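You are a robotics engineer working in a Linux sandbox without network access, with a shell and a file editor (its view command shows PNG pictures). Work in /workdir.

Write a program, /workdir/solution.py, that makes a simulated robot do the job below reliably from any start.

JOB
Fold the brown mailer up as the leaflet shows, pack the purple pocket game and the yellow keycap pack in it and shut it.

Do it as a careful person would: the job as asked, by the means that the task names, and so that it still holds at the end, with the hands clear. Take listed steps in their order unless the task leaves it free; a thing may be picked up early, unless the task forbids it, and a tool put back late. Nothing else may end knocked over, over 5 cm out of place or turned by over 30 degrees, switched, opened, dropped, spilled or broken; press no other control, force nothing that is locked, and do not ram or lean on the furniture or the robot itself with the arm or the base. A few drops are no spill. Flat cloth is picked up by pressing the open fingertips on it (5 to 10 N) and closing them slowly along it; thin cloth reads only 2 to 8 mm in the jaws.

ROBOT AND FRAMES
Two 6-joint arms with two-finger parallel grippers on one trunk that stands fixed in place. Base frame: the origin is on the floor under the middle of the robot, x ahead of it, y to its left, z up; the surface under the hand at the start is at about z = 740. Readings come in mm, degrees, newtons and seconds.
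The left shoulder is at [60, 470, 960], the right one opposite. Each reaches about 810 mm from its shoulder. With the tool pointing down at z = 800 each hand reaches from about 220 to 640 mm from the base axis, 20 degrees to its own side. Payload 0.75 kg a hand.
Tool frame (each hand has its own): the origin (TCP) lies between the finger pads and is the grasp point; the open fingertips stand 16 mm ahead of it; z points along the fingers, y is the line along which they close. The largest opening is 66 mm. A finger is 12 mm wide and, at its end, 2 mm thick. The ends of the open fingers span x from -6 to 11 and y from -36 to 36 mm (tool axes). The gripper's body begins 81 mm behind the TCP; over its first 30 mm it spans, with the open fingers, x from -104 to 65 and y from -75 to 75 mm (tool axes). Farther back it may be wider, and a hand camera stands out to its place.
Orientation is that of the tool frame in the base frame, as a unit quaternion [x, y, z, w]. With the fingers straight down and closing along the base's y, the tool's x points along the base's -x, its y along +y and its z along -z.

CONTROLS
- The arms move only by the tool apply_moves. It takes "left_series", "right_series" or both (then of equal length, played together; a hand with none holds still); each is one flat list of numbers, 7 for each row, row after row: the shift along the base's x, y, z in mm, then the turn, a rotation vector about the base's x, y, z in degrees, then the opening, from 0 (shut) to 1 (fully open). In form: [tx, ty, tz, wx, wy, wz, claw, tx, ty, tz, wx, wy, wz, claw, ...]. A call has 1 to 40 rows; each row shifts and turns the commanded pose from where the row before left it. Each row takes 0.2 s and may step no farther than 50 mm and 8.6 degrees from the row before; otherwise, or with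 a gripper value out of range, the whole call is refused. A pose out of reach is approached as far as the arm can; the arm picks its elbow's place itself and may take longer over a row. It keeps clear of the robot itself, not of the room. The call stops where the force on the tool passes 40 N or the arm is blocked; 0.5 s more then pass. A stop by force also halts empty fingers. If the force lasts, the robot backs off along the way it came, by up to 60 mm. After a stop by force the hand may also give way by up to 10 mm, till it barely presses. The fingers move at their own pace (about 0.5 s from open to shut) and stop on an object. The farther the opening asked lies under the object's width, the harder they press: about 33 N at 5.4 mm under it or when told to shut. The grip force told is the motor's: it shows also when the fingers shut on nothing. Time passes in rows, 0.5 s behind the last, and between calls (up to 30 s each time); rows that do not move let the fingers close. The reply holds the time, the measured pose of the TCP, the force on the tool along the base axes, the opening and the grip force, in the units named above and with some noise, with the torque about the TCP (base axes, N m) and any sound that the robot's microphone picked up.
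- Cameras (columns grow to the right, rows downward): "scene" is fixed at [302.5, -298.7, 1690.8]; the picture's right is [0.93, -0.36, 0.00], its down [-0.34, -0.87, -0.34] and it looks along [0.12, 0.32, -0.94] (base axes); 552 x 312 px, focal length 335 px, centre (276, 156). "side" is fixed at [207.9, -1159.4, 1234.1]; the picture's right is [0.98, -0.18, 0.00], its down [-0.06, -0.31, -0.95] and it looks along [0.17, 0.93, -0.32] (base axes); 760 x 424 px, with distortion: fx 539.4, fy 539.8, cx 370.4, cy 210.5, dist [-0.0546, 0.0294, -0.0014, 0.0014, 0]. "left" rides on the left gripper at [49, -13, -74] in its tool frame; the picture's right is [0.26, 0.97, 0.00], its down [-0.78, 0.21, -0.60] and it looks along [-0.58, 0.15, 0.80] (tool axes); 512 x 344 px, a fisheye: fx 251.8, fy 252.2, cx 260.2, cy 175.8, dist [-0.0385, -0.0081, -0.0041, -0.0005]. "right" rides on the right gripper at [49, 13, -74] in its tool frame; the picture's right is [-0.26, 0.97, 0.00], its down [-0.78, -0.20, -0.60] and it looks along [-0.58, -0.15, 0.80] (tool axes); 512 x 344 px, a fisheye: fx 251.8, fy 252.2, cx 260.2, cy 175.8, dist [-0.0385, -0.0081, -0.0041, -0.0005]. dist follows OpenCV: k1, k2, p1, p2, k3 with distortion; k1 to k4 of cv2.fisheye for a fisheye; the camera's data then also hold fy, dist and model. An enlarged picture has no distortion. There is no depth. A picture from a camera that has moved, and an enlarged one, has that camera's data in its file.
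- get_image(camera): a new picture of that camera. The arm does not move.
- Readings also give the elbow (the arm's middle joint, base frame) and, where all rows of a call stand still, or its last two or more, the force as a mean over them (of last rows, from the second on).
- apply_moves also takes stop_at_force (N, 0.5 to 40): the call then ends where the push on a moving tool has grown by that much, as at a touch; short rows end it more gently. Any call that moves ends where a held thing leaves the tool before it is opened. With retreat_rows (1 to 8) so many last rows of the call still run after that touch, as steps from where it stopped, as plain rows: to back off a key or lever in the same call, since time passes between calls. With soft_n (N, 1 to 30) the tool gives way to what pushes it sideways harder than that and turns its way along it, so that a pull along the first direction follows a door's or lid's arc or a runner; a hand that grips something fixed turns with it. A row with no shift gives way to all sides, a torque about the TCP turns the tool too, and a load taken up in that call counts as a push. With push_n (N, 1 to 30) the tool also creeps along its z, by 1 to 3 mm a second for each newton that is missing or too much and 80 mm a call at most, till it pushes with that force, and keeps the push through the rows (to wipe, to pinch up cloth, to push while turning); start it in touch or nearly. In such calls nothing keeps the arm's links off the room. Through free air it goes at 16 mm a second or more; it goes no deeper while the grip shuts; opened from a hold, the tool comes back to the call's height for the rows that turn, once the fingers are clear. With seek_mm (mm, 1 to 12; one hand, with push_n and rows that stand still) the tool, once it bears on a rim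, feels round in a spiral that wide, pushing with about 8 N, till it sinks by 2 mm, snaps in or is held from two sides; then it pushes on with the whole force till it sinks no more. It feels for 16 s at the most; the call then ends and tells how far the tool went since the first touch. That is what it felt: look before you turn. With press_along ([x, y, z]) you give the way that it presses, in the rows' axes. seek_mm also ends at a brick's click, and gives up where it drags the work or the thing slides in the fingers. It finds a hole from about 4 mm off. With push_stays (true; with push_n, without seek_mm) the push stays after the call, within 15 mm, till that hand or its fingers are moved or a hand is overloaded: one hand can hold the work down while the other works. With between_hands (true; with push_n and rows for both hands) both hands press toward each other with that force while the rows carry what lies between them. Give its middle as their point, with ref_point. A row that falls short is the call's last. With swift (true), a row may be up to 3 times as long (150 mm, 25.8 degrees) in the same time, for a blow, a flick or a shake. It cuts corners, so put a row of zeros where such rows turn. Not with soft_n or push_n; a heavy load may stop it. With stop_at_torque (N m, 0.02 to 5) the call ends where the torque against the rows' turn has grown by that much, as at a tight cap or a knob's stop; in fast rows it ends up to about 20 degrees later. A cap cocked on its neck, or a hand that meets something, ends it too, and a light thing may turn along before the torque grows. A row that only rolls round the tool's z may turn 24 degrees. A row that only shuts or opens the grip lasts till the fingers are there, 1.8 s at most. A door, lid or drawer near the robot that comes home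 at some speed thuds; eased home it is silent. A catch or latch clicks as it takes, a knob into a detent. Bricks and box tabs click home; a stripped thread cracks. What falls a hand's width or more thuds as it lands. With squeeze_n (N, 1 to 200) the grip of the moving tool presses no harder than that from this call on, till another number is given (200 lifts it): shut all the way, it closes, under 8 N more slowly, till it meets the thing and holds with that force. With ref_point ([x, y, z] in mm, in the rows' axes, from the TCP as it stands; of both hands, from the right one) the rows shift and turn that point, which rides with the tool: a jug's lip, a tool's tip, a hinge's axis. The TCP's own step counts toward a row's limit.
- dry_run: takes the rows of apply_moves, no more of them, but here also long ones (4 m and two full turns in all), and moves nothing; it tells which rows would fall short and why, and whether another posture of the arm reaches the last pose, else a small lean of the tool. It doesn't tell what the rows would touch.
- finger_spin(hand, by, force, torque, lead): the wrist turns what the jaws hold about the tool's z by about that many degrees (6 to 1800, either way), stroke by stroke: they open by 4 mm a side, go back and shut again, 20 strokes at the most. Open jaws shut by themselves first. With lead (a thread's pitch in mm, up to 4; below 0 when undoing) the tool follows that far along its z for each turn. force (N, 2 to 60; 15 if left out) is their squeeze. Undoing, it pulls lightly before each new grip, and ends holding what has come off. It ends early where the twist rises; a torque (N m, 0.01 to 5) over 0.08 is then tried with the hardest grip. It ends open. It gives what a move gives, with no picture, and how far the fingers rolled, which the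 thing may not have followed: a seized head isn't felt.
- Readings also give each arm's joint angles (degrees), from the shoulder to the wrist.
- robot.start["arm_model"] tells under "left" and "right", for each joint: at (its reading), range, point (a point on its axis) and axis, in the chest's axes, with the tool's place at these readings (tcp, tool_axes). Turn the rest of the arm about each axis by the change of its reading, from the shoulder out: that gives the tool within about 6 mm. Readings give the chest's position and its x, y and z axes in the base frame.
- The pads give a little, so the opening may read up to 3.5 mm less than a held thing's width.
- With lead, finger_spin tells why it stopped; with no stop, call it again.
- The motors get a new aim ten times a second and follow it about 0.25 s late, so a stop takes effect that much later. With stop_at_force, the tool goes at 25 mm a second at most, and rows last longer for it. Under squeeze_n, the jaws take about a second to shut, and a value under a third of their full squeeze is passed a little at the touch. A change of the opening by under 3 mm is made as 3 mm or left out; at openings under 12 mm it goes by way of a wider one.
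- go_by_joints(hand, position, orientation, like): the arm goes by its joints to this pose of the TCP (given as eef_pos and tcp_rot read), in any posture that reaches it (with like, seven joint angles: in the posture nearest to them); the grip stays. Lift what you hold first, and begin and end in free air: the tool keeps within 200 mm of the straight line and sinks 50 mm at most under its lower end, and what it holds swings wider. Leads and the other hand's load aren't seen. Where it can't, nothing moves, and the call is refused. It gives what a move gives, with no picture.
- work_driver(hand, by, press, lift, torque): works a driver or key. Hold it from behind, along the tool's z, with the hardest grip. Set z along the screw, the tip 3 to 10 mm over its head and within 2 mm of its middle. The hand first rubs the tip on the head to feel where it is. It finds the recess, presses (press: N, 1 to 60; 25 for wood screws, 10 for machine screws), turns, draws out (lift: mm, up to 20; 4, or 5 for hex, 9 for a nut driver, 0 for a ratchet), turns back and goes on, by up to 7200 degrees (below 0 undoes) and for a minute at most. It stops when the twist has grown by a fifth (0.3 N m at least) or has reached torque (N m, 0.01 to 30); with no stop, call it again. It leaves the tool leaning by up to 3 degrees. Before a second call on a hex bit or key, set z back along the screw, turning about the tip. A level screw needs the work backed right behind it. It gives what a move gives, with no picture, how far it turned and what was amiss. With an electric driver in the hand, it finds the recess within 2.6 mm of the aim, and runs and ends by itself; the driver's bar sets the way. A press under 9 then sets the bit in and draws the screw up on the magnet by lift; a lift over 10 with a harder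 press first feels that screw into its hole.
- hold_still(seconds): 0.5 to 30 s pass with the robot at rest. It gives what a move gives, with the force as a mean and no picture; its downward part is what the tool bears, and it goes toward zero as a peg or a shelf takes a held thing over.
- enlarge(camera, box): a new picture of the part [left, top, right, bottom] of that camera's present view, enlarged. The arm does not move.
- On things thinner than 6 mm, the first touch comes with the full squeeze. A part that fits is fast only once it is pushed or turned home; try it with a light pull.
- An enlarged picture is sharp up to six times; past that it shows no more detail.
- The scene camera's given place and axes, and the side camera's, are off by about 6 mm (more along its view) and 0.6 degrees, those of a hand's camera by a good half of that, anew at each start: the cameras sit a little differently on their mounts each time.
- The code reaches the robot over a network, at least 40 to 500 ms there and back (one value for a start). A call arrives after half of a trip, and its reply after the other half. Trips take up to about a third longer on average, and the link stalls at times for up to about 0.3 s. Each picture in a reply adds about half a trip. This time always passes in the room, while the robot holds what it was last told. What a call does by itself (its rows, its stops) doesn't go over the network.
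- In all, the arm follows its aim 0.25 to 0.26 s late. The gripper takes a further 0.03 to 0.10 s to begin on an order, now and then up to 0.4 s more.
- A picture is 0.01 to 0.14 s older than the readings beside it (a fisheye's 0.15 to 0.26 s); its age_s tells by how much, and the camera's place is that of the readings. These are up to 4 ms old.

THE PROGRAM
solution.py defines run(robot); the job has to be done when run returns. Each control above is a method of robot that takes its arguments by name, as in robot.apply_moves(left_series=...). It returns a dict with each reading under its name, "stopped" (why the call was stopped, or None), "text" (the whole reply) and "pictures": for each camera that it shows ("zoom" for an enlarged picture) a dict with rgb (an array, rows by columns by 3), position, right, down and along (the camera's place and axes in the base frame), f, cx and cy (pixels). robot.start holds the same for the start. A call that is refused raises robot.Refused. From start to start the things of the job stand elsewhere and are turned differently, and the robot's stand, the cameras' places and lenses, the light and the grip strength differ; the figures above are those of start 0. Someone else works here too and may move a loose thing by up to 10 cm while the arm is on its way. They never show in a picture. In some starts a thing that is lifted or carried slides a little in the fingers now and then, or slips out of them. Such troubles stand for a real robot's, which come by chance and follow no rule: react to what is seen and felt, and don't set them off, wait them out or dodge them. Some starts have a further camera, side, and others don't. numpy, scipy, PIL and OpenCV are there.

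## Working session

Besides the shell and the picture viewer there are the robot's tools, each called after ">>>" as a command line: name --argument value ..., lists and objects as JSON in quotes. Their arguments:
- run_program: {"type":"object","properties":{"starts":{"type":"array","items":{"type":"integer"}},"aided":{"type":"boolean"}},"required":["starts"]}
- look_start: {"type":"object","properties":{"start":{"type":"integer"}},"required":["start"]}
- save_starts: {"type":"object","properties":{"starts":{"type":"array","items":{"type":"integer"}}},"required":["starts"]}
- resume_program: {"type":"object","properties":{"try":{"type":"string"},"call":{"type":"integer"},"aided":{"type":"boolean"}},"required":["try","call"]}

Start 0 reads:
clock: 0.0
left_eef_pos: [333.2, 120.4, 1032.2]
left_tcp_rot: [0.001, 1.0, 0.005, -0.004]
left_force: [0.1, 0.6, -1.0]
left_wrist_torque: [0.01, 0.0, 0.0]
left_width: 66.0
left_grasp_force: 0.1
left_joint angles: [52.0, 17.4, 0.0, 72.0, 0.1, 91.5, 51.8]
left_elbow: [149.9, 355.1, 1229.2]
right_eef_pos: [353.5, -223.3, 1071.8]
right_tcp_rot: [0.0, 1.0, -0.003, -0.004]
right_force: [0.4, 1.0, -0.9]
right_wrist_torque: [-0.01, 0.02, 0.0]
right_width: 66.0
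right_grasp_force: 0.1
right_joint angles: [40.0, 5.1, 0.0, 81.4, 0.1, 94.1, 39.9]
right_elbow: [126.1, -415.1, 1254.0]
chest position: [-0.0, -0.1, 960.1]
chest axes: [[1.0, 0.0, 0.0], [0.0, 1.0, 0.0], [0.0, 0.0, 1.0]]
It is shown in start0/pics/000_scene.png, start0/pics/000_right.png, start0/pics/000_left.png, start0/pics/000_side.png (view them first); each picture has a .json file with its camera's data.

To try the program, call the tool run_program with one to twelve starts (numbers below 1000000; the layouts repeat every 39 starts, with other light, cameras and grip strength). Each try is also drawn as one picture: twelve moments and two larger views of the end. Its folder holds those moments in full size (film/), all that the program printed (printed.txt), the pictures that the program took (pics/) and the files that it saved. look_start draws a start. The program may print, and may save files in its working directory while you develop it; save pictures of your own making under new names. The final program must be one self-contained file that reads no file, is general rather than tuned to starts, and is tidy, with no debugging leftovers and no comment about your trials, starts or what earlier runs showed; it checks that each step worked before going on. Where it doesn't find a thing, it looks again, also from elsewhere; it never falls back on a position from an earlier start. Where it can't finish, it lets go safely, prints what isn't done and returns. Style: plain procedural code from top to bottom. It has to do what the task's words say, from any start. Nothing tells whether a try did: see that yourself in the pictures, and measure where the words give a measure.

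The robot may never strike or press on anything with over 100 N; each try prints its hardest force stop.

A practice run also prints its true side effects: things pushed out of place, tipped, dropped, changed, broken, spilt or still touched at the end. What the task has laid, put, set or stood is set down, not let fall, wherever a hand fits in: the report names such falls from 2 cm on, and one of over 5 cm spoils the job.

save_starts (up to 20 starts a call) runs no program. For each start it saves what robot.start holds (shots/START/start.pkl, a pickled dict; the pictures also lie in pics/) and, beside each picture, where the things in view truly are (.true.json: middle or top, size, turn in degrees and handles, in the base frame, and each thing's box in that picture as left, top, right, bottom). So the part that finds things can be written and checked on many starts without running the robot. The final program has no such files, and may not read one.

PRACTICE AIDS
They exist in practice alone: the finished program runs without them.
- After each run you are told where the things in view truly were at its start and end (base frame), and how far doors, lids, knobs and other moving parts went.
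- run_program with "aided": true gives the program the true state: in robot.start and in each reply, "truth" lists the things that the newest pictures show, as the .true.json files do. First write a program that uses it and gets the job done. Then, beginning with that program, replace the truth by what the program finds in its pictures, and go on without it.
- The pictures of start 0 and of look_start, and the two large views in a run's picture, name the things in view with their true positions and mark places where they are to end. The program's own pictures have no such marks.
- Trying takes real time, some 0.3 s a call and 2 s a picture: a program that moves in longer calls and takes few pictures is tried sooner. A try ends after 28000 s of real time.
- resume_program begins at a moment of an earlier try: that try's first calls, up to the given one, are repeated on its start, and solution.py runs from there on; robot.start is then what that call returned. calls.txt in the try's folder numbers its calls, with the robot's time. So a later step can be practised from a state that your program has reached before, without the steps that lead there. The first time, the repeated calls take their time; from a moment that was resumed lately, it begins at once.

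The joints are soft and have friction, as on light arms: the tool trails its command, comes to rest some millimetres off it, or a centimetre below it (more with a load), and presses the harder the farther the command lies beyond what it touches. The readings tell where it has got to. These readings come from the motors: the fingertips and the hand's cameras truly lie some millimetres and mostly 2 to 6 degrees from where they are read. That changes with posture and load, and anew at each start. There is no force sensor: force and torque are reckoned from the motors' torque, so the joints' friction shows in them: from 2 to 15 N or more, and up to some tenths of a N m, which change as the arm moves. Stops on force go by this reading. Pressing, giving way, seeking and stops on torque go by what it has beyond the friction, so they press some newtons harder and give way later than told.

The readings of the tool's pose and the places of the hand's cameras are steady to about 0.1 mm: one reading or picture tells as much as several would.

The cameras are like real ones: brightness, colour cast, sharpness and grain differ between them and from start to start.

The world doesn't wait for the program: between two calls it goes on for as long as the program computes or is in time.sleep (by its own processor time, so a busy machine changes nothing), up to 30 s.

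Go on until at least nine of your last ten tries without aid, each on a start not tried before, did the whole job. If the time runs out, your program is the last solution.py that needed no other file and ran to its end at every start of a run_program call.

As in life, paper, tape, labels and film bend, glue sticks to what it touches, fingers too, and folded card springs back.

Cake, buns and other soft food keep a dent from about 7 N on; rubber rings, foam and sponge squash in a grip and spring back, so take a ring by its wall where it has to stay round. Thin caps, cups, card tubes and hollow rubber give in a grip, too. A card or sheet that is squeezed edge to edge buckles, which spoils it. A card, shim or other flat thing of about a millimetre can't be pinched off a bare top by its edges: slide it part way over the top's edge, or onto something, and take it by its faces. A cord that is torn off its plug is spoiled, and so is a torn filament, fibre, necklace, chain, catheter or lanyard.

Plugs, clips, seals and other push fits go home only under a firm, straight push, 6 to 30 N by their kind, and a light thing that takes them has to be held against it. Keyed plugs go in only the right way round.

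```bash
cd /workdir; ls -laR . | head -60; nproc; free -g; python3 -c "import cv2, scipy, numpy; print(cv2.__version__, scipy.__version__, numpy.__version__)"; pip list 2>/dev/null | head -50
```

```text
.:
total 16
drwxr-xr-x  4 agent agent 4096 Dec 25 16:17 .
drwxr-xr-x 22 root  root  4096 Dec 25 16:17 ..
drwxr-xr-x  2 agent agent 4096 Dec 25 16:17 pics
drwxr-xr-x  3 agent agent 4096 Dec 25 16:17 start0

./pics:
total 8
drwxr-xr-x 2 agent agent 4096 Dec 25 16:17 .
drwxr-xr-x 4 agent agent 4096 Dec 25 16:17 ..

./start0:
total 12
drwxr-xr-x 3 agent agent 4096 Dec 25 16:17 .
drwxr-xr-x 4 agent agent 4096 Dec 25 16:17 ..
drwxr-xr-x 2 agent agent 4096 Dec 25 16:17 pics

./start0/pics:
total 1312
drwxr-xr-x 2 agent agent   4096 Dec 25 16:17 .
drwxr-xr-x 3 agent agent   4096 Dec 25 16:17 ..
-rw-r--r-- 1 agent agent    274 Jan  1  1970 000_left.json
-rw-r--r-- 1 agent agent 282597 Jan  1  1970 000_left.png
-rw-r--r-- 1 agent agent    276 Jan  1  1970 000_right.json
-rw-r--r-- 1 agent agent 238835 Jan  1  1970 000_right.png
-rw-r--r-- 1 agent agent    196 Jan  1  1970 000_scene.json
-rw-r--r-- 1 agent agent 307862 Jan  1  1970 000_scene.png
-rw-r--r-- 1 agent agent    277 Jan  1  1970 000_side.json
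-rw-r--r-- 1 agent agent 481805 Jan  1  1970 000_side.png
2
               total        used        free      shared  buff/cache   available
Mem:               3           0           3           0           0           3
Swap:              0           0           0
4.12.0 1.16.1 2.3.5
```

View /workdir/start0/pics/000_scene.png

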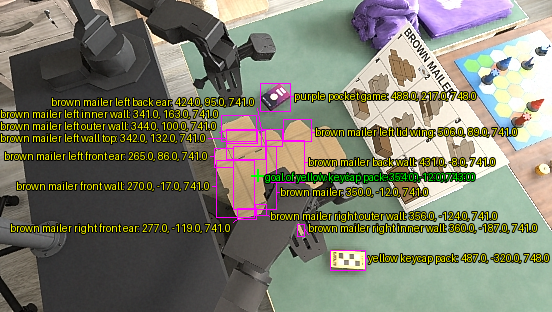

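View /workdir/start0/pics/000_side.png

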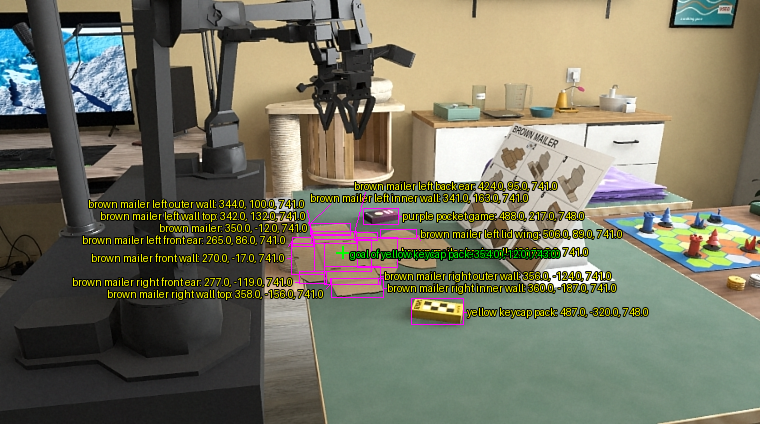

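View /workdir/start0/pics/000_left.png

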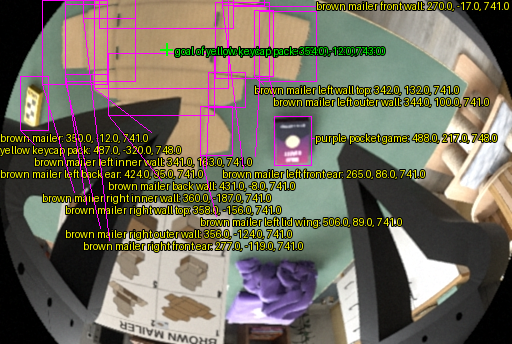

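View /workdir/start0/pics/000_right.png

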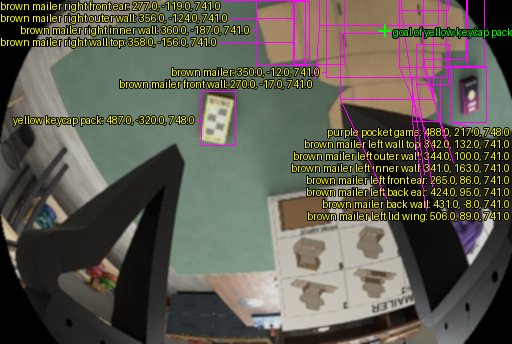

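>>> save_starts --starts '[0,1,2,3,4,5,6,7,8,9,10,11,12,13,14,15,16,17,18,19]'

```text
shots/0: start.pkl, pics/000_scene.true.json, pics/000_right.true.json, pics/000_left.true.json, pics/000_side.true.json
shots/1: start.pkl, pics/000_scene.true.json, pics/000_right.true.json, pics/000_left.true.json, pics/000_side.true.json
shots/2: start.pkl, pics/000_scene.true.json, pics/000_right.true.json, pics/000_left.true.json, pics/000_side.true.json
shots/3: start.pkl, pics/000_scene.true.json, pics/000_right.true.json, pics/000_left.true.json, pics/000_side.true.json
shots/4: start.pkl, pics/000_scene.true.json, pics/000_right.true.json, pics/000_left.true.json, pics/000_side.true.json
shots/5: start.pkl, pics/000_scene.true.json, pics/000_right.true.json, pics/000_left.true.json, pics/000_side.true.json
shots/6: start.pkl, pics/000_scene.true.json, pics/000_right.true.json, pics/000_left.true.json, pics/000_side.true.json
shots/7: start.pkl, pics/000_scene.true.json, pics/000_right.true.json, pics/000_left.true.json, pics/000_side.true.json
shots/8: start.pkl, pics/000_scene.true.json, pics/000_right.true.json, pics/000_left.true.json, pics/000_side.true.json
shots/9: start.pkl, pics/000_scene.true.json, pics/000_right.true.json, pics/000_left.true.json, pics/000_side.true.json
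shots/10: start.pkl, pics/000_scene.true.json, pics/000_right.true.json, pics/000_left.true.json, pics/000_side.true.json
shots/11: start.pkl, pics/000_scene.true.json, pics/000_right.true.json, pics/000_left.true.json, pics/000_side.true.json
shots/12: start.pkl, pics/000_scene.true.json, pics/000_right.true.json, pics/000_left.true.json, pics/000_side.true.json
shots/13: start.pkl, pics/000_scene.true.json, pics/000_right.true.json, pics/000_left.true.json, pics/000_side.true.json
shots/14: start.pkl, pics/000_scene.true.json, pics/000_right.true.json, pics/000_left.true.json, pics/000_side.true.json
shots/15: start.pkl, pics/000_scene.true.json, pics/000_right.true.json, pics/000_left.true.json, pics/000_side.true.json
shots/16: start.pkl, pics/000_scene.true.json, pics/000_right.true.json, pics/000_left.true.json, pics/000_side.true.json
shots/17: start.pkl, pics/000_scene.true.json, pics/000_right.true.json, pics/000_left.true.json, pics/000_side.true.json
shots/18: start.pkl, pics/000_scene.true.json, pics/000_right.true.json, pics/000_left.true.json, pics/000_side.true.json
shots/19: start.pkl, pics/000_scene.true.json, pics/000_right.true.json, pics/000_left.true.json, pics/000_side.true.json
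```

```bash
cd /workdir; cat start0/pics/*.json; echo; ls -R shots | head -40
```

```text
{"position": [285.5, 106.5, 1106.7], "right": [-0.2539, 0.9672, 0.0132], "down": [0.7813, 0.197, 0.5923], "along": [0.5702, 0.1607, -0.8057], "f": 251.8, "cx": 260.2, "cy": 175.8, "fy": 252.2, "dist": [-0.0385, -0.0081, -0.0041, -0.0005], "model": "fisheye", "age_s": 0.202}{"position": [306.1, -210.1, 1146.9], "right": [0.255, 0.9669, -0.0063], "down": [0.7809, -0.202, 0.5911], "along": [0.5703, -0.1557, -0.8066], "f": 251.8, "cx": 260.2, "cy": 175.8, "fy": 252.2, "dist": [-0.0385, -0.0081, -0.0041, -0.0005], "model": "fisheye", "age_s": 0.229}{"position": [302.5, -298.7, 1690.8], "right": [0.9315, -0.3637, 0.0], "down": [-0.3416, -0.8747, -0.3437], "along": [0.125, 0.3202, -0.9391], "f": 335.2, "cx": 276.0, "cy": 156.0, "age_s": 0.084}{"position": [207.9, -1159.4, 1234.1], "right": [0.9833, -0.1822, 0.0], "down": [-0.0582, -0.3141, -0.9476], "along": [0.1726, 0.9318, -0.3194], "f": 539.4, "cx": 370.4, "cy": 210.5, "fy": 539.8, "dist": [-0.0546, 0.0294, -0.0014, 0.0014, 0], "model": "radial", "age_s": 0.082}
shots:
0
1
10
11
12
13
14
15
16
17
18
19
2
3
4
5
6
7
8
9

shots/0:
pics
start.pkl

shots/0/pics:
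000_left.json
000_left.png
000_left.true.json
000_right.json
000_right.png
000_right.true.json
000_scene.json
000_scene.png
000_scene.true.json
000_side.json
000_side.png
000_side.true.json
```

```bash
cd /workdir; cat shots/0/pics/000_scene.true.json; echo; python3 -c "
import pickle
d=pickle.load(open('shots/0/start.pkl','rb'))
for k,v in d.items():
    if k=='pictures':
        for c,p in v.items(): print(c,{a:(b if a!='rgb' else b.shape) for a,b in p.items()})
    else: print(k,':',v)
"
```

```text
{"time_s": 0.0, "things": [{"name": "brown mailer", "centre": [350.0, -12.0, 741.0], "size": [166.0, 105.0, 3.0], "yaw": -87.0, "tilt": 0, "foot_top_z": [740.0, 743.0], "box": [233, 146, 276, 209]}, {"name": "purple pocket game", "centre": [488.0, 217.0, 748.0], "size": [56.0, 82.0, 17.0], "yaw": -73.0, "tilt": 0, "foot_top_z": [740.0, 757.0], "box": [260, 83, 290, 111]}, {"name": "brown mailer inside", "top": [354.0, -12.0, 743.0], "size": [122.0, 78.0], "yaw": -87.0}, {"name": "yellow keycap pack", "centre": [487.0, -320.0, 748.0], "size": [44.0, 90.0, 17.0], "yaw": 65.0, "tilt": 0, "foot_top_z": [740.0, 757.0], "box": [330, 250, 365, 270]}, {"name": "brown mailer left wall top", "centre": [342.0, 132.0, 741.0], "moves": "turns", "axis": [1.0, 0.06, 0.0], "pivot": [342.0, 128.0, 741.0], "now": 0.0, "shut_open": [90.0, 0.0], "box": [226, 129, 257, 143]}, {"name": "brown mailer left outer wall", "centre": [344.0, 100.0, 741.0], "moves": "turns", "axis": [1.0, 0.06, 0.0], "pivot": [346.0, 71.0, 741.0], "now": -0.0, "shut_open": [90.0, 0.0], "box": [226, 130, 265, 159]}, {"name": "brown mailer left inner wall", "centre": [341.0, 163.0, 741.0], "handles": [[339.0, 183.0, 741.0]], "moves": "turns", "axis": [1.0, 0.06, 0.0], "pivot": [342.0, 135.0, 741.0], "now": 0.0, "shut_open":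 [90.0, 0.0], "box": [221, 115, 256, 141]}, {"name": "brown mailer left front ear", "centre": [265.0, 86.0, 741.0], "handles": [[268.0, 104.0, 741.0]], "moves": "turns", "axis": [1.0, 0.06, 0.0], "pivot": [264.0, 63.0, 741.0], "now": -0.0, "shut_open": [90.0, 0.0], "box": [214, 148, 233, 167]}, {"name": "brown mailer left back ear", "centre": [424.0, 95.0, 741.0], "handles": [[419.0, 112.0, 741.0]], "moves": "turns", "axis": [1.0, 0.06, 0.0], "pivot": [427.0, 72.0, 741.0], "now": 0.0, "shut_open": [90.0, 0.0], "box": [261, 129, 282, 146]}, {"name": "brown mailer front wall", "centre": [270.0, -17.0, 741.0], "moves": "turns", "axis": [-0.06, 1.0, 0.0], "pivot": [298.0, -15.0, 741.0], "now": -0.0, "shut_open": [90.0, 0.0], "box": [216, 160, 254, 217]}, {"name": "brown mailer back wall", "centre": [431.0, -8.0, 741.0], "moves": "turns", "axis": [0.06, -1.0, 0.0], "pivot": [403.0, -9.0, 741.0], "now": -0.0, "shut_open": [90.0, 0.0], "box": [266, 140, 304, 182]}, {"name": "brown mailer right inner wall", "centre": [360.0, -187.0, 741.0], "handles": [[361.0, -207.0, 741.0]], "moves": "turns", "axis": [-1.0, -0.06, 0.0], "pivot": [358.0, -159.0, 741.0], "now": 0.0, "shut_open": [90.0, 0.0], "box": [297, 224, 304, 236]}, {"name": "brown mailer right wall top", "centre": [358.0, -156.0, 741.0], "moves": "turns", "axis": [-1.0, -0.06, 0.0], "pivot": [358.0, -152.0, 741.0], "now": 0.0, "shut_open": [90.0, 0.0]}, {"name": "brown mailer left lid wing", "centre": [506.0, 89.0, 741.0], "handles": [[515.0, 109.0, 741.0]], "moves": "turns", "axis": [1.0, 0.06, 0.0], "pivot": [505.0, 69.0, 741.0], "now": 0.0, "shut_open": [90.0, 0.0], "box": [283, 119, 311, 141]}, {"name": "brown mailer right outer wall", "centre": [356.0, -124.0, 741.0], "moves": "turns", "axis": [-1.0, -0.06, 0.0], "pivot":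 [355.0, -95.0, 741.0], "now": -0.0, "shut_open": [90.0, 0.0], "box": [255, 204, 266, 215]}, {"name": "brown mailer right front ear", "centre": [277.0, -119.0, 741.0], "handles": [[281.0, -136.0, 741.0]], "moves": "turns", "axis": [-1.0, -0.06, 0.0], "pivot": [273.0, -96.0, 741.0], "now": -0.0, "shut_open": [90.0, 0.0], "box": [237, 208, 256, 219]}]}
stopped : None
text : clock: 0.0
left_eef_pos: [333.2, 120.4, 1032.2]
left_tcp_rot: [0.001, 1.0, 0.005, -0.004]
left_force: [0.1, 0.6, -1.0]
left_wrist_torque: [0.01, 0.0, 0.0]
left_width: 66.0
left_grasp_force: 0.1
left_joint angles: [52.0, 17.4, 0.0, 72.0, 0.1, 91.5, 51.8]
left_elbow: [149.9, 355.1, 1229.2]
right_eef_pos: [353.5, -223.3, 1071.8]
right_tcp_rot: [0.0, 1.0, -0.003, -0.004]
right_force: [0.4, 1.0, -0.9]
right_wrist_torque: [-0.01, 0.02, 0.0]
right_width: 66.0
right_grasp_force: 0.1
right_joint angles: [40.0, 5.1, 0.0, 81.4, 0.1, 94.1, 39.9]
right_elbow: [126.1, -415.1, 1254.0]
chest position: [-0.0, -0.1, 960.1]
chest axes: [[1.0, 0.0, 0.0], [0.0, 1.0, 0.0], [0.0, 0.0, 1.0]]
clock : 0.0
left_eef_pos : [333.2, 120.4, 1032.2]
left_tcp_rot : [0.001, 1.0, 0.005, -0.004]
left_force : [0.1, 0.6, -1.0]
left_wrist_torque : [0.01, 0.0, 0.0]
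left_width : 66.0
left_grasp_force : 0.1
left_joint angles : [52.0, 17.4, 0.0, 72.0, 0.1, 91.5, 51.8]
left_elbow : [149.9, 355.1, 1229.2]
right_eef_pos : [353.5, -223.3, 1071.8]
right_tcp_rot : [0.0, 1.0, -0.003, -0.004]
right_force : [0.4, 1.0, -0.9]
right_wrist_torque : [-0.01, 0.02, 0.0]
right_width : 66.0
right_grasp_force : 0.1
right_joint angles : [40.0, 5.1, 0.0, 81.4, 0.1, 94.1, 39.9]
right_elbow : [126.1, -415.1, 1254.0]
chest position : [-0.0, -0.1, 960.1]
chest axes : [[1.0, 0.0, 0.0], [0.0, 1.0, 0.0], [0.0, 0.0, 1.0]]
scene {'position': array([ 302.5, -298.7, 1690.8]), 'right': array([ 0.9315, -0.3637,  0.    ]), 'down': array([-0.3416, -0.8747, -0.3437]), 'along': array([ 0.125 ,  0.3202, -0.9391]), 'f': 335.2, 'cx': 276.0, 'cy': 156.0, 'age_s': 0.084, 'rgb': (312, 552, 3)}
right {'position': array([ 306.1, -210.1, 1146.9]), 'right': array([ 0.255 ,  0.9669, -0.0063]), 'down': array([ 0.7809, -0.202 ,  0.5911]), 'along': array([ 0.5703, -0.1557, -0.8066]), 'f': 251.8, 'cx': 260.2, 'cy': 175.8, 'fy': 252.2, 'dist': array([-0.0385, -0.0081, -0.0041, -0.0005]), 'model': 'fisheye', 'age_s': 0.229, 'rgb': (344, 512, 3)}
left {'position': array([ 285.5,  106.5, 1106.7]), 'right': array([-0.2539,  0.9672,  0.0132]), 'down': array([0.7813, 0.197 , 0.5923]), 'along': array([ 0.5702,  0.1607, -0.8057]), 'f': 251.8, 'cx': 260.2, 'cy': 175.8, 'fy': 252.2, 'dist': array([-0.0385, -0.0081, -0.0041, -0.0005]), 'model': 'fisheye', 'age_s': 0.202, 'rgb': (344, 512, 3)}
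side {'position': array([  207.9, -1159.4,  1234.1]), 'right': array([ 0.9833, -0.1822,  0.    ]), 'down': array([-0.0582, -0.3141, -0.9476]), 'along': array([ 0.1726,  0.9318, -0.3194]), 'f': 539.4, 'cx': 370.4, 'cy': 210.5, 'fy': 539.8, 'dist': array([-0.0546,  0.0294, -0.0014,  0.0014,  0.    ]), 'model': 'radial', 'age_s': 0.082, 'rgb': (424, 760, 3)}
arm_model : {'left': {'at': [51.97, 17.38, 0.0, 71.96, 0.07, 91.45, 51.78], 'range': [[-175.0, 175.0], [-104.0, 70.0], [0.0, 0.0], [2.0, 178.0], [-175.0, 175.0], [-105.0, 126.0], [-175.0, 175.0]], 'point': [[60.0, 470.0, -48.0], [60.0, 470.0, 0.0], [60.0, 470.0, 0.0], [150.2, 354.6, 268.5], [273.5, 197.1, 270.8], [335.1, 118.4, 271.9], [334.1, 119.4, 167.2]], 'axis': [[0.0, 0.0, -1.0], [0.7877, 0.6161, 0.0], [0.0, 0.0, 0.0], [0.7877, 0.6161, 0.0], [-0.6161, 0.7876, -0.0114], [0.7877, 0.6161, -0.0012], [0.0095, -0.0102, 0.9999]], 'slides': [False, False, False, False, False, False, False], 'tcp': [333.2, 120.4, 72.2], 'tool_axes': [[-1.0, 0.0025, 0.0088], [0.0026, 0.9999, 0.0102], [-0.0087, 0.0102, -0.9999]]}, 'right': {'at': [39.96, 5.11, 0.0, 81.43, 0.1, 94.08, 39.89], 'range': [[-175.0, 175.0], [-104.0, 70.0], [0.0, 0.0], [2.0, 178.0], [-175.0, 175.0], [-105.0, 126.0], [-175.0, 175.0]], 'point': [[60.0, -470.0, -48.1], [60.0, -470.0, 0.0], [60.0, -470.0, 0.0], [125.9, -414.8, 293.5], [278.9, -286.5, 305.6], [355.5, -222.4, 311.6], [354.5, -223.0, 206.9]], 'axis': [[0.0, 0.0, 1.0], [-0.6422, 0.7665, 0.0], [0.0, 0.0, 0.0], [-0.6422, 0.7665, 0.0], [0.7651, 0.6411, 0.0604], [-0.6423, 0.7664, 0.0017], [-0.0093, -0.0055, -0.9999]], 'slides': [False, False, False, False, False, False, False], 'tcp': [353.7, -223.5, 111.9], 'tool_axes': [[-1.0, -0.0005, 0.0085], [-0.0006, 1.0, -0.0055], [-0.0085, -0.0055, -0.9999]]}}
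```

>>> save_starts --starts '[20,21,22,23,24,25,26,27,28,29,30,31,32,33,34,35,36,37,38]'

```text
shots/20: start.pkl, pics/000_scene.true.json, pics/000_right.true.json, pics/000_left.true.json, pics/000_side.true.json
shots/21: start.pkl, pics/000_scene.true.json, pics/000_right.true.json, pics/000_left.true.json, pics/000_side.true.json
shots/22: start.pkl, pics/000_scene.true.json, pics/000_right.true.json, pics/000_left.true.json, pics/000_side.true.json
shots/23: start.pkl, pics/000_scene.true.json, pics/000_right.true.json, pics/000_left.true.json, pics/000_side.true.json
shots/24: start.pkl, pics/000_scene.true.json, pics/000_right.true.json, pics/000_left.true.json, pics/000_side.true.json
shots/25: start.pkl, pics/000_scene.true.json, pics/000_right.true.json, pics/000_left.true.json, pics/000_side.true.json
shots/26: start.pkl, pics/000_scene.true.json, pics/000_right.true.json, pics/000_left.true.json, pics/000_side.true.json
shots/27: start.pkl, pics/000_scene.true.json, pics/000_right.true.json, pics/000_left.true.json, pics/000_side.true.json
shots/28: start.pkl, pics/000_scene.true.json, pics/000_right.true.json, pics/000_left.true.json, pics/000_side.true.json
shots/29: start.pkl, pics/000_scene.true.json, pics/000_right.true.json, pics/000_left.true.json, pics/000_side.true.json
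shots/30: start.pkl, pics/000_scene.true.json, pics/000_right.true.json, pics/000_left.true.json, pics/000_side.true.json
shots/31: start.pkl, pics/000_scene.true.json, pics/000_right.true.json, pics/000_left.true.json, pics/000_side.true.json
shots/32: start.pkl, pics/000_scene.true.json, pics/000_right.true.json, pics/000_left.true.json, pics/000_side.true.json
shots/33: start.pkl, pics/000_scene.true.json, pics/000_right.true.json, pics/000_left.true.json, pics/000_side.true.json
shots/34: start.pkl, pics/000_scene.true.json, pics/000_right.true.json, pics/000_left.true.json, pics/000_side.true.json
shots/35: start.pkl, pics/000_scene.true.json, pics/000_right.true.json, pics/000_left.true.json, pics/000_side.true.json
shots/36: start.pkl, pics/000_scene.true.json, pics/000_right.true.json, pics/000_left.true.json, pics/000_side.true.json
shots/37: start.pkl, pics/000_scene.true.json, pics/000_right.true.json, pics/000_left.true.json, pics/000_side.true.json
shots/38: start.pkl, pics/000_scene.true.json, pics/000_right.true.json, pics/000_left.true.json, pics/000_side.true.json
```

```bash
cd /workdir; mkdir -p dev; cat > dev/tab.py <<'E'
import json,glob,pickle,numpy as np
for s in range(39):
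    T={}
    for f in glob.glob(f'shots/{s}/pics/*.true.json'):
        for t in json.load(open(f))['things']: T[t['name']]=t
    d=pickle.load(open(f'shots/{s}/start.pkl','rb'))
    print(s,[ (n,t['centre'],t['size'],t['yaw']) for n,t in T.items() if 'size' in t and 'centre' in t], list(d['pictures']), d['left_eef_pos'], d['right_eef_pos'], d['arm_model']['left']['point'][0], d['chest position'])
print(T.keys())
E
python3 dev/tab.py
python3 - <<'E'
import pickle,numpy as np,cv2
ims=[]
for s in range(12):
    d=pickle.load(open(f'/workdir/shots/{s}/start.pkl','rb'))
    ims.append(cv2.resize(d['pictures']['scene']['rgb'],(552,312)))
M=np.vstack([np.hstack(ims[i*3:i*3+3]) for i in range(4)])
cv2.imwrite('/workdir/dev/m.png',M[:,:,::-1])
E
```

```text
0 [('brown mailer', [350.0, -12.0, 741.0], [166.0, 105.0, 3.0], -87.0), ('purple pocket game', [488.0, 217.0, 748.0], [56.0, 82.0, 17.0], -73.0), ('yellow keycap pack', [487.0, -320.0, 748.0], [44.0, 90.0, 17.0], 65.0)] ['scene', 'right', 'left', 'side'] [333.2, 120.4, 1032.2] [353.5, -223.3, 1071.8] [60.0, 470.0, -48.0] [-0.0, -0.1, 960.1]
1 [('brown mailer', [292.0, -172.0, 741.0], [166.0, 105.0, 3.0], -72.0), ('purple pocket game', [256.0, 206.0, 748.0], [56.0, 82.0, 17.0], -117.0), ('yellow keycap pack', [287.0, -443.0, 748.0], [44.0, 90.0, 17.0], 126.0)] ['scene', 'right', 'left', 'side'] [290.4, -3.9, 1053.1] [385.3, -447.8, 1043.9] [60.0, 470.0, -48.1] [0.1, 0.0, 960.1]
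2 [('brown mailer', [294.0, -53.0, 741.0], [166.0, 105.0, 3.0], -108.0), ('purple pocket game', [380.0, 218.0, 748.0], [56.0, 82.0, 17.0], -155.0), ('yellow keycap pack', [347.0, -359.0, 748.0], [44.0, 90.0, 17.0], -169.0)] ['scene', 'right', 'left', 'side'] [340.0, 99.1, 1045.5] [356.4, -270.6, 1058.3] [60.0, 470.0, -48.1] [0.1, 0.1, 960.0]
3 [('brown mailer', [294.0, 67.0, 741.0], [166.0, 105.0, 3.0], -114.0), ('purple pocket game', [349.0, 364.0, 748.0], [56.0, 82.0, 17.0], -116.0), ('yellow keycap pack', [343.0, -202.0, 748.0], [44.0, 90.0, 17.0], 91.0)] ['scene', 'right', 'left', 'side'] [367.0, 277.5, 977.4] [347.9, -64.1, 982.5] [60.0, 470.0, -48.0] [-0.0, 0.0, 959.8]
4 [('brown mailer', [355.0, 71.0, 741.0], [166.0, 105.0, 3.0], -109.0), ('purple pocket game', [425.0, 307.0, 748.0], [56.0, 82.0, 17.0], -105.0), ('yellow keycap pack', [420.0, -333.0, 748.0], [44.0, 90.0, 17.0], -62.0)] ['scene', 'right', 'left', 'side'] [404.6, 249.3, 1004.9] [333.8, -117.0, 1022.1] [60.0, 470.0, -48.1] [0.0, 0.2, 959.9]
5 [('brown mailer', [366.0, 60.0, 741.0], [166.0, 105.0, 3.0], -77.0), ('purple pocket game', [431.0, 277.0, 748.0], [56.0, 82.0, 17.0], 117.0), ('yellow keycap pack', [366.0, -253.0, 748.0], [44.0, 90.0, 17.0], -166.0)] ['scene', 'right', 'left', 'side'] [314.1, 162.9, 1044.8] [270.1, -105.0, 1071.5] [60.0, 470.0, -48.0] [-0.1, -0.1, 960.0]
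6 [('brown mailer', [268.0, -62.0, 741.0], [166.0, 105.0, 3.0], -81.0), ('purple pocket game', [383.0, 259.0, 748.0], [56.0, 82.0, 17.0], 4.0), ('yellow keycap pack', [376.0, -308.0, 748.0], [44.0, 90.0, 17.0], 93.0)] ['scene', 'right', 'left', 'side'] [339.2, 100.0, 975.8] [353.1, -224.4, 1041.9] [60.0, 470.0, -48.1] [-0.0, 0.0, 959.9]
7 [('brown mailer', [294.0, -93.0, 741.0], [166.0, 105.0, 3.0], -89.0), ('purple pocket game', [379.0, 168.0, 748.0], [56.0, 82.0, 17.0], 123.0), ('yellow keycap pack', [443.0, -421.0, 748.0], [44.0, 90.0, 17.0], -135.0)] ['scene', 'right', 'left', 'side'] [349.8, 53.5, 1020.5] [357.9, -289.9, 1026.8] [60.0, 470.0, -48.0] [0.1, 0.1, 959.9]
8 [('brown mailer', [257.0, 27.0, 741.0], [166.0, 105.0, 3.0], -71.0), ('purple pocket game', [358.0, 352.0, 748.0], [56.0, 82.0, 17.0], -123.0), ('yellow keycap pack', [350.0, -292.0, 748.0], [44.0, 90.0, 17.0], -36.0)] ['scene', 'right', 'left', 'side'] [434.1, 271.3, 972.8] [339.3, -98.7, 1000.8] [60.0, 470.0, -48.1] [-0.1, 0.0, 960.0]
9 [('brown mailer', [313.0, -56.0, 741.0], [166.0, 105.0, 3.0], -65.0), ('purple pocket game', [393.0, 180.0, 748.0], [56.0, 82.0, 17.0], -12.0), ('yellow keycap pack', [370.0, -384.0, 748.0], [44.0, 90.0, 17.0], -172.0)] ['scene', 'right', 'left', 'side'] [344.8, 76.9, 980.0] [453.7, -320.8, 1023.6] [60.0, 470.0, -48.0] [0.0, -0.1, 960.0]
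10 [('brown mailer', [303.0, 54.0, 741.0], [166.0, 105.0, 3.0], -83.0), ('purple pocket game', [376.0, 297.0, 748.0], [56.0, 82.0, 17.0], -150.0), ('yellow keycap pack', [312.0, -266.0, 748.0], [44.0, 90.0, 17.0], 179.0)] ['scene', 'right', 'left', 'side'] [348.1, 232.1, 1065.8] [280.7, -72.9, 1040.4] [60.0, 470.0, -48.0] [0.0, -0.1, 960.0]
11 [('brown mailer', [387.0, -142.0, 741.0], [166.0, 105.0, 3.0], -96.0), ('purple pocket game', [396.0, 164.0, 748.0], [56.0, 82.0, 17.0], -105.0), ('yellow keycap pack', [469.0, -408.0, 748.0], [44.0, 90.0, 17.0], -114.0)] ['scene', 'right', 'left', 'side'] [353.9, 7.9, 977.6] [405.8, -296.6, 983.8] [60.0, 470.0, -48.1] [0.2, 0.1, 960.1]
12 [('brown mailer', [384.0, -27.0, 741.0], [166.0, 105.0, 3.0], -56.0), ('purple pocket game', [378.0, 184.0, 748.0], [56.0, 82.0, 17.0], -2.0), ('yellow keycap pack', [386.0, -367.0, 748.0], [44.0, 90.0, 17.0], -178.0)] ['scene', 'right', 'left', 'side'] [347.3, 70.7, 1031.2] [320.5, -151.3, 1030.1] [60.0, 470.0, -48.1] [-0.0, -0.1, 959.9]
13 [('brown mailer', [276.0, 10.0, 741.0], [166.0, 105.0, 3.0], -57.0), ('purple pocket game', [374.0, 321.0, 748.0], [56.0, 82.0, 17.0], 142.0), ('yellow keycap pack', [299.0, -244.0, 748.0], [44.0, 90.0, 17.0], -73.0)] ['scene', 'right', 'left', 'side'] [326.8, 136.5, 1013.5] [274.7, -92.7, 1075.7] [60.0, 470.0, -48.0] [0.0, 0.0, 960.0]
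14 [('brown mailer', [371.0, 8.0, 741.0], [166.0, 105.0, 3.0], -63.0), ('purple pocket game', [398.0, 309.0, 748.0], [56.0, 82.0, 17.0], -117.0), ('yellow keycap pack', [492.0, -316.0, 748.0], [44.0, 90.0, 17.0], -164.0)] ['scene', 'right', 'left', 'side'] [433.8, 244.5, 995.7] [333.6, -118.0, 978.9] [60.0, 470.0, -48.0] [0.2, 0.0, 960.0]
15 [('brown mailer', [262.0, 19.0, 741.0], [166.0, 105.0, 3.0], -101.0), ('purple pocket game', [349.0, 271.0, 748.0], [56.0, 82.0, 17.0], 54.0), ('yellow keycap pack', [347.0, -340.0, 748.0], [44.0, 90.0, 17.0], 13.0)] ['scene', 'right', 'left', 'side'] [275.5, 91.9, 1074.0] [324.3, -141.9, 1041.7] [60.0, 470.0, -48.1] [0.1, 0.1, 960.0]
16 [('brown mailer', [310.0, 150.0, 741.0], [166.0, 105.0, 3.0], -96.0), ('purple pocket game', [392.0, 378.0, 748.0], [56.0, 82.0, 17.0], 49.0), ('yellow keycap pack', [377.0, -197.0, 748.0], [44.0, 90.0, 17.0], -127.0)] ['scene', 'right', 'left', 'side'] [363.3, 313.0, 1045.5] [289.4, -3.5, 945.4] [60.0, 470.0, -48.0] [0.2, -0.0, 959.8]
17 [('brown mailer', [382.0, -112.0, 741.0], [166.0, 105.0, 3.0], -91.0), ('purple pocket game', [358.0, 224.0, 748.0], [56.0, 82.0, 17.0], -67.0), ('yellow keycap pack', [408.0, -389.0, 748.0], [44.0, 90.0, 17.0], 98.0)] ['scene', 'right', 'left', 'side'] [351.6, 44.3, 1032.2] [441.7, -373.6, 1011.0] [60.0, 470.0, -48.1] [-0.2, 0.1, 959.9]
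18 [('brown mailer', [324.0, -39.0, 741.0], [166.0, 105.0, 3.0], -61.0), ('purple pocket game', [418.0, 261.0, 748.0], [56.0, 82.0, 17.0], 172.0), ('yellow keycap pack', [439.0, -338.0, 748.0], [44.0, 90.0, 17.0], 65.0)] ['scene', 'right', 'left', 'side'] [329.9, 130.5, 992.2] [367.6, -199.3, 1024.6] [60.0, 470.0, -48.1] [0.1, 0.1, 960.2]
19 [('brown mailer', [241.0, -157.0, 741.0], [166.0, 105.0, 3.0], -102.0), ('purple pocket game', [337.0, 144.0, 748.0], [56.0, 82.0, 17.0], 171.0), ('yellow keycap pack', [312.0, -432.0, 748.0], [44.0, 90.0, 17.0], 98.0)] ['scene', 'right', 'left', 'side'] [288.0, -27.5, 945.1] [289.8, -453.9, 989.4] [60.0, 470.0, -48.0] [0.0, -0.1, 960.0]
20 [('brown mailer', [316.0, -14.0, 741.0], [166.0, 105.0, 3.0], -88.0), ('purple pocket game', [437.0, 232.0, 748.0], [56.0, 82.0, 17.0], 35.0), ('yellow keycap pack', [402.0, -379.0, 748.0], [44.0, 90.0, 17.0], -41.0)] ['scene', 'right', 'left', 'side'] [337.6, 109.0, 1041.1] [415.7, -262.5, 1030.7] [60.0, 470.0, -48.0] [0.2, -0.0, 960.0]
21 [('brown mailer', [239.0, 41.0, 741.0], [166.0, 105.0, 3.0], -86.0), ('purple pocket game', [269.0, 309.0, 748.0], [56.0, 82.0, 17.0], -76.0), ('yellow keycap pack', [281.0, -313.0, 748.0], [44.0, 90.0, 17.0], -80.0)] ['scene', 'right', 'left', 'side'] [374.7, 186.1, 997.5] [334.6, -116.4, 1041.0] [60.0, 470.0, -48.0] [-0.0, 0.1, 960.0]
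22 [('brown mailer', [239.0, -50.0, 741.0], [166.0, 105.0, 3.0], -83.0), ('purple pocket game', [334.0, 266.0, 748.0], [56.0, 82.0, 17.0], 170.0), ('yellow keycap pack', [313.0, -324.0, 748.0], [44.0, 90.0, 17.0], -136.0)] ['scene', 'right', 'left', 'side'] [343.9, 85.7, 1019.0] [366.4, -201.5, 980.7] [60.0, 470.0, -48.1] [0.0, 0.0, 960.1]
23 [('brown mailer', [250.0, 110.0, 741.0], [166.0, 105.0, 3.0], -67.0), ('purple pocket game', [312.0, 340.0, 748.0], [56.0, 82.0, 17.0], -73.0), ('yellow keycap pack', [324.0, -281.0, 748.0], [44.0, 90.0, 17.0], 144.0)] ['scene', 'right', 'left', 'side'] [432.9, 415.7, 992.2] [346.5, -74.0, 1027.0] [60.0, 470.0, -48.0] [-0.1, 0.1, 960.0]
24 [('brown mailer', [296.0, -11.0, 741.0], [166.0, 105.0, 3.0], -55.0), ('purple pocket game', [323.0, 333.0, 748.0], [56.0, 82.0, 17.0], 6.0), ('yellow keycap pack', [263.0, -246.0, 748.0], [44.0, 90.0, 17.0], 148.0)] ['scene', 'right', 'left', 'side'] [270.4, 106.6, 1059.7] [318.6, -154.1, 1051.9] [60.0, 470.0, -48.1] [0.0, -0.1, 959.9]
25 [('brown mailer', [276.0, 47.0, 741.0], [166.0, 105.0, 3.0], -65.0), ('purple pocket game', [344.0, 349.0, 748.0], [56.0, 82.0, 17.0], -116.0), ('yellow keycap pack', [391.0, -262.0, 748.0], [44.0, 90.0, 17.0], -155.0)] ['scene', 'right', 'left', 'side'] [363.6, 206.9, 1039.5] [337.6, -104.8, 1010.3] [60.0, 470.0, -48.1] [0.1, -0.1, 960.0]
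26 [('brown mailer', [360.0, 53.0, 741.0], [166.0, 105.0, 3.0], -70.0), ('purple pocket game', [424.0, 329.0, 748.0], [56.0, 82.0, 17.0], -39.0), ('yellow keycap pack', [443.0, -219.0, 748.0], [44.0, 90.0, 17.0], 144.0)] ['scene', 'right', 'left', 'side'] [303.2, 182.6, 1074.6] [346.5, -70.9, 988.2] [60.0, 470.0, -48.0] [-0.1, 0.1, 959.8]
27 [('brown mailer', [232.0, -96.0, 741.0], [166.0, 105.0, 3.0], -76.0), ('purple pocket game', [262.0, 258.0, 748.0], [56.0, 82.0, 17.0], -12.0), ('yellow keycap pack', [331.0, -368.0, 748.0], [44.0, 90.0, 17.0], -13.0)] ['scene', 'right', 'left', 'side'] [349.5, 54.0, 967.4] [374.9, -343.3, 981.3] [60.0, 470.0, -48.1] [-0.0, 0.0, 960.0]
28 [('brown mailer', [349.0, -7.0, 741.0], [166.0, 105.0, 3.0], -113.0), ('purple pocket game', [422.0, 313.0, 748.0], [56.0, 82.0, 17.0], -124.0), ('yellow keycap pack', [417.0, -337.0, 748.0], [44.0, 90.0, 17.0], 78.0)] ['scene', 'right', 'left', 'side'] [435.7, 218.6, 970.0] [328.6, -131.9, 997.1] [60.0, 470.0, -48.0] [-0.1, 0.1, 960.2]
29 [('brown mailer', [243.0, -21.0, 741.0], [166.0, 105.0, 3.0], -118.0), ('purple pocket game', [280.0, 223.0, 748.0], [56.0, 82.0, 17.0], -138.0), ('yellow keycap pack', [330.0, -328.0, 748.0], [44.0, 90.0, 17.0], 9.0)] ['scene', 'right', 'left', 'side'] [340.4, 96.6, 976.2] [342.4, -240.3, 1051.8] [60.0, 470.0, -48.1] [0.1, -0.1, 960.1]
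30 [('brown mailer', [270.0, 18.0, 741.0], [166.0, 105.0, 3.0], -126.0), ('purple pocket game', [347.0, 372.0, 748.0], [56.0, 82.0, 17.0], -112.0), ('yellow keycap pack', [388.0, -258.0, 748.0], [44.0, 90.0, 17.0], 165.0)] ['scene', 'right', 'left', 'side'] [364.0, 206.1, 1028.0] [280.1, -75.1, 1068.1] [60.0, 470.0, -48.0] [0.1, -0.1, 960.1]
31 [('brown mailer', [316.0, -57.0, 741.0], [166.0, 105.0, 3.0], -104.0), ('purple pocket game', [419.0, 179.0, 748.0], [56.0, 82.0, 17.0], -23.0), ('yellow keycap pack', [363.0, -391.0, 748.0], [44.0, 90.0, 17.0], -166.0)] ['scene', 'right', 'left', 'side'] [344.3, 81.4, 997.8] [392.7, -238.8, 1024.8] [60.0, 470.0, -48.0] [-0.2, -0.1, 960.0]
32 [('brown mailer', [293.0, 28.0, 741.0], [166.0, 105.0, 3.0], -121.0), ('purple pocket game', [380.0, 317.0, 748.0], [56.0, 82.0, 17.0], 132.0), ('yellow keycap pack', [365.0, -301.0, 748.0], [44.0, 90.0, 17.0], 146.0)] ['scene', 'right', 'left', 'side'] [355.4, 221.4, 1077.8] [333.6, -118.6, 1015.3] [60.0, 470.0, -48.1] [0.0, -0.1, 960.0]
33 [('brown mailer', [382.0, -56.0, 741.0], [166.0, 105.0, 3.0], -120.0), ('purple pocket game', [415.0, 323.0, 748.0], [56.0, 82.0, 17.0], 82.0), ('yellow keycap pack', [405.0, -312.0, 748.0], [44.0, 90.0, 17.0], 121.0)] ['scene', 'right', 'left', 'side'] [277.1, 84.9, 1077.3] [301.6, -185.7, 1075.4] [60.0, 470.0, -48.1] [0.1, 0.1, 960.0]
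34 [('brown mailer', [323.0, -53.0, 741.0], [166.0, 105.0, 3.0], -91.0), ('purple pocket game', [396.0, 322.0, 748.0], [56.0, 82.0, 17.0], -91.0), ('yellow keycap pack', [349.0, -324.0, 748.0], [44.0, 90.0, 17.0], -116.0)] ['scene', 'right', 'left', 'side'] [327.2, 136.3, 1058.2] [368.1, -197.8, 1001.3] [60.0, 470.0, -48.1] [0.0, -0.0, 959.8]
35 [('brown mailer', [303.0, -77.0, 741.0], [166.0, 105.0, 3.0], -122.0), ('purple pocket game', [334.0, 294.0, 748.0], [56.0, 82.0, 17.0], -14.0), ('yellow keycap pack', [351.0, -332.0, 748.0], [44.0, 90.0, 17.0], 47.0)] ['scene', 'right', 'left', 'side'] [347.4, 69.7, 1024.5] [384.6, -241.2, 998.8] [60.0, 470.0, -48.0] [-0.1, 0.1, 960.0]
36 [('brown mailer', [274.0, 113.0, 741.0], [166.0, 105.0, 3.0], -88.0), ('purple pocket game', [258.0, 372.0, 748.0], [56.0, 82.0, 17.0], 29.0), ('yellow keycap pack', [284.0, -276.0, 748.0], [44.0, 90.0, 17.0], 138.0)] ['scene', 'right', 'left', 'side'] [367.3, 364.3, 1037.6] [286.2, -47.8, 1057.8] [60.0, 470.0, -48.0] [0.1, -0.0, 960.1]
37 [('brown mailer', [336.0, 2.0, 741.0], [166.0, 105.0, 3.0], -75.0), ('purple pocket game', [440.0, 264.0, 748.0], [56.0, 82.0, 17.0], 11.0), ('yellow keycap pack', [402.0, -321.0, 748.0], [44.0, 90.0, 17.0], -139.0)] ['scene', 'right', 'left', 'side'] [390.4, 149.7, 976.7] [364.3, -204.7, 972.3] [60.0, 470.0, -48.1] [-0.1, -0.1, 960.0]
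38 [('brown mailer', [298.0, -70.0, 741.0], [166.0, 105.0, 3.0], -121.0), ('purple pocket game', [279.0, 311.0, 748.0], [56.0, 82.0, 17.0], 155.0), ('yellow keycap pack', [304.0, -342.0, 748.0], [44.0, 90.0, 17.0], -166.0), ('mailer leaflet', [636.0, -12.0, 873.0], [420.0, 193.0, 265.0], -81.0)] ['scene', 'right', 'left', 'side'] [334.8, 117.2, 1010.3] [367.3, -277.4, 1076.5] [60.0, 470.0, -48.0] [-0.1, -0.1, 960.1]
dict_keys(['brown mailer', 'purple pocket game', 'brown mailer inside', 'yellow keycap pack', 'brown mailer left inner wall', 'brown mailer left wall top', 'brown mailer left front ear', 'brown mailer left outer wall', 'brown mailer left back ear', 'brown mailer front wall', 'brown mailer right lid wing', 'brown mailer right back ear', 'brown mailer back wall', 'brown mailer left lid wing', 'brown mailer lid', 'mailer leaflet'])
```

View /workdir/dev/m.png

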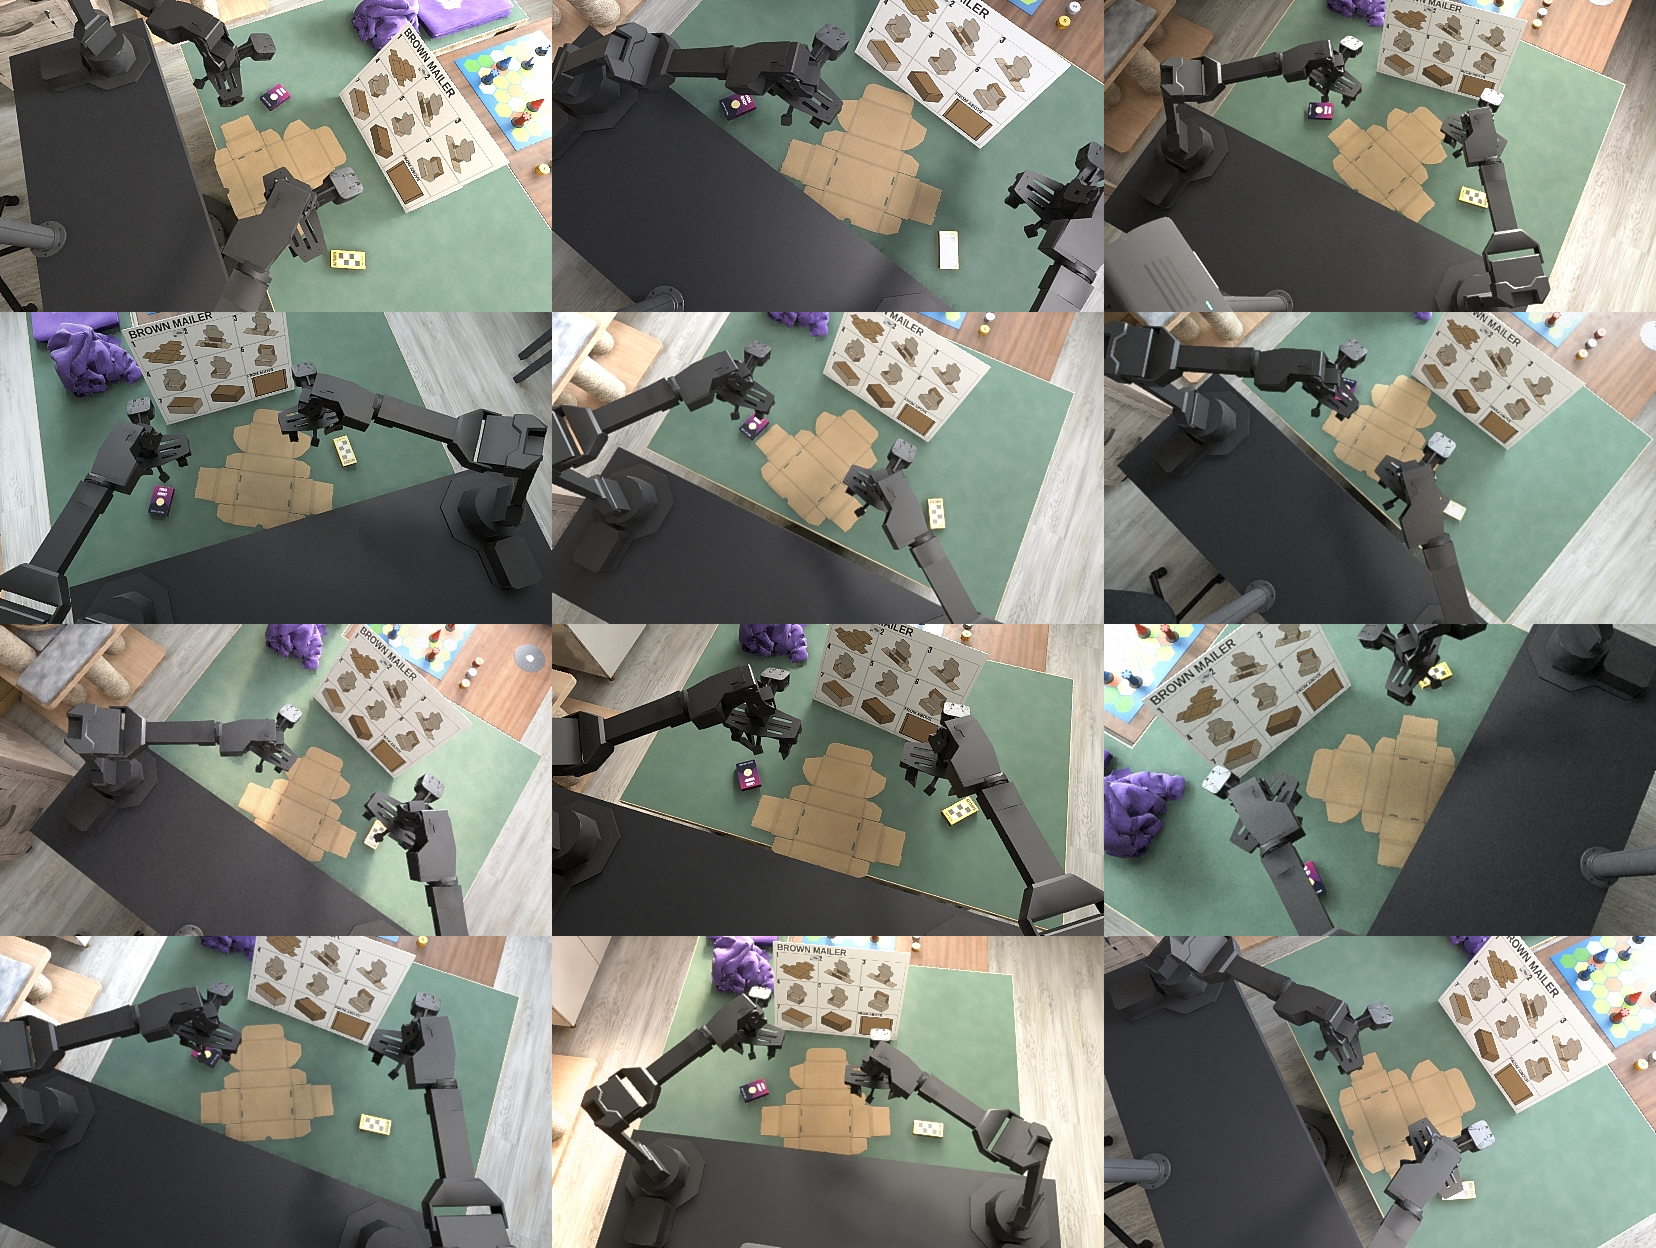

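```bash
cd /workdir; cat > solution.py <<'E'
import numpy as np, pickle
def run(robot):
    r=robot.apply_moves(left_series=[0,30,0,0,0,0,1]*6,right_series=[0,-30,0,0,0,0,1]*6)
    print(r['text'])
    print(r.keys())
    out={}
    for name,cam,box in [('leaf','scene',[210,0,400,105]),('leaf1','scene',[215,15,305,65]),('leaf2','scene',[260,15,350,65]),('leaf3','scene',[215,55,305,105]),('leaf4','scene',[280,45,370,105]),('blank','scene',[170,100,390,224])]:
        r=robot.enlarge(camera=cam,box=box)
        out[name]=r['pictures']
        print(name,r['clock'] if 'clock' in r else None,{k:(v if k!='rgb' else v.shape) for k,v in r['pictures']['zoom'].items()})
    print(r['text'])
    pickle.dump(out,open('zoom.pkl','wb'))
E
```

```text
(no output)
```

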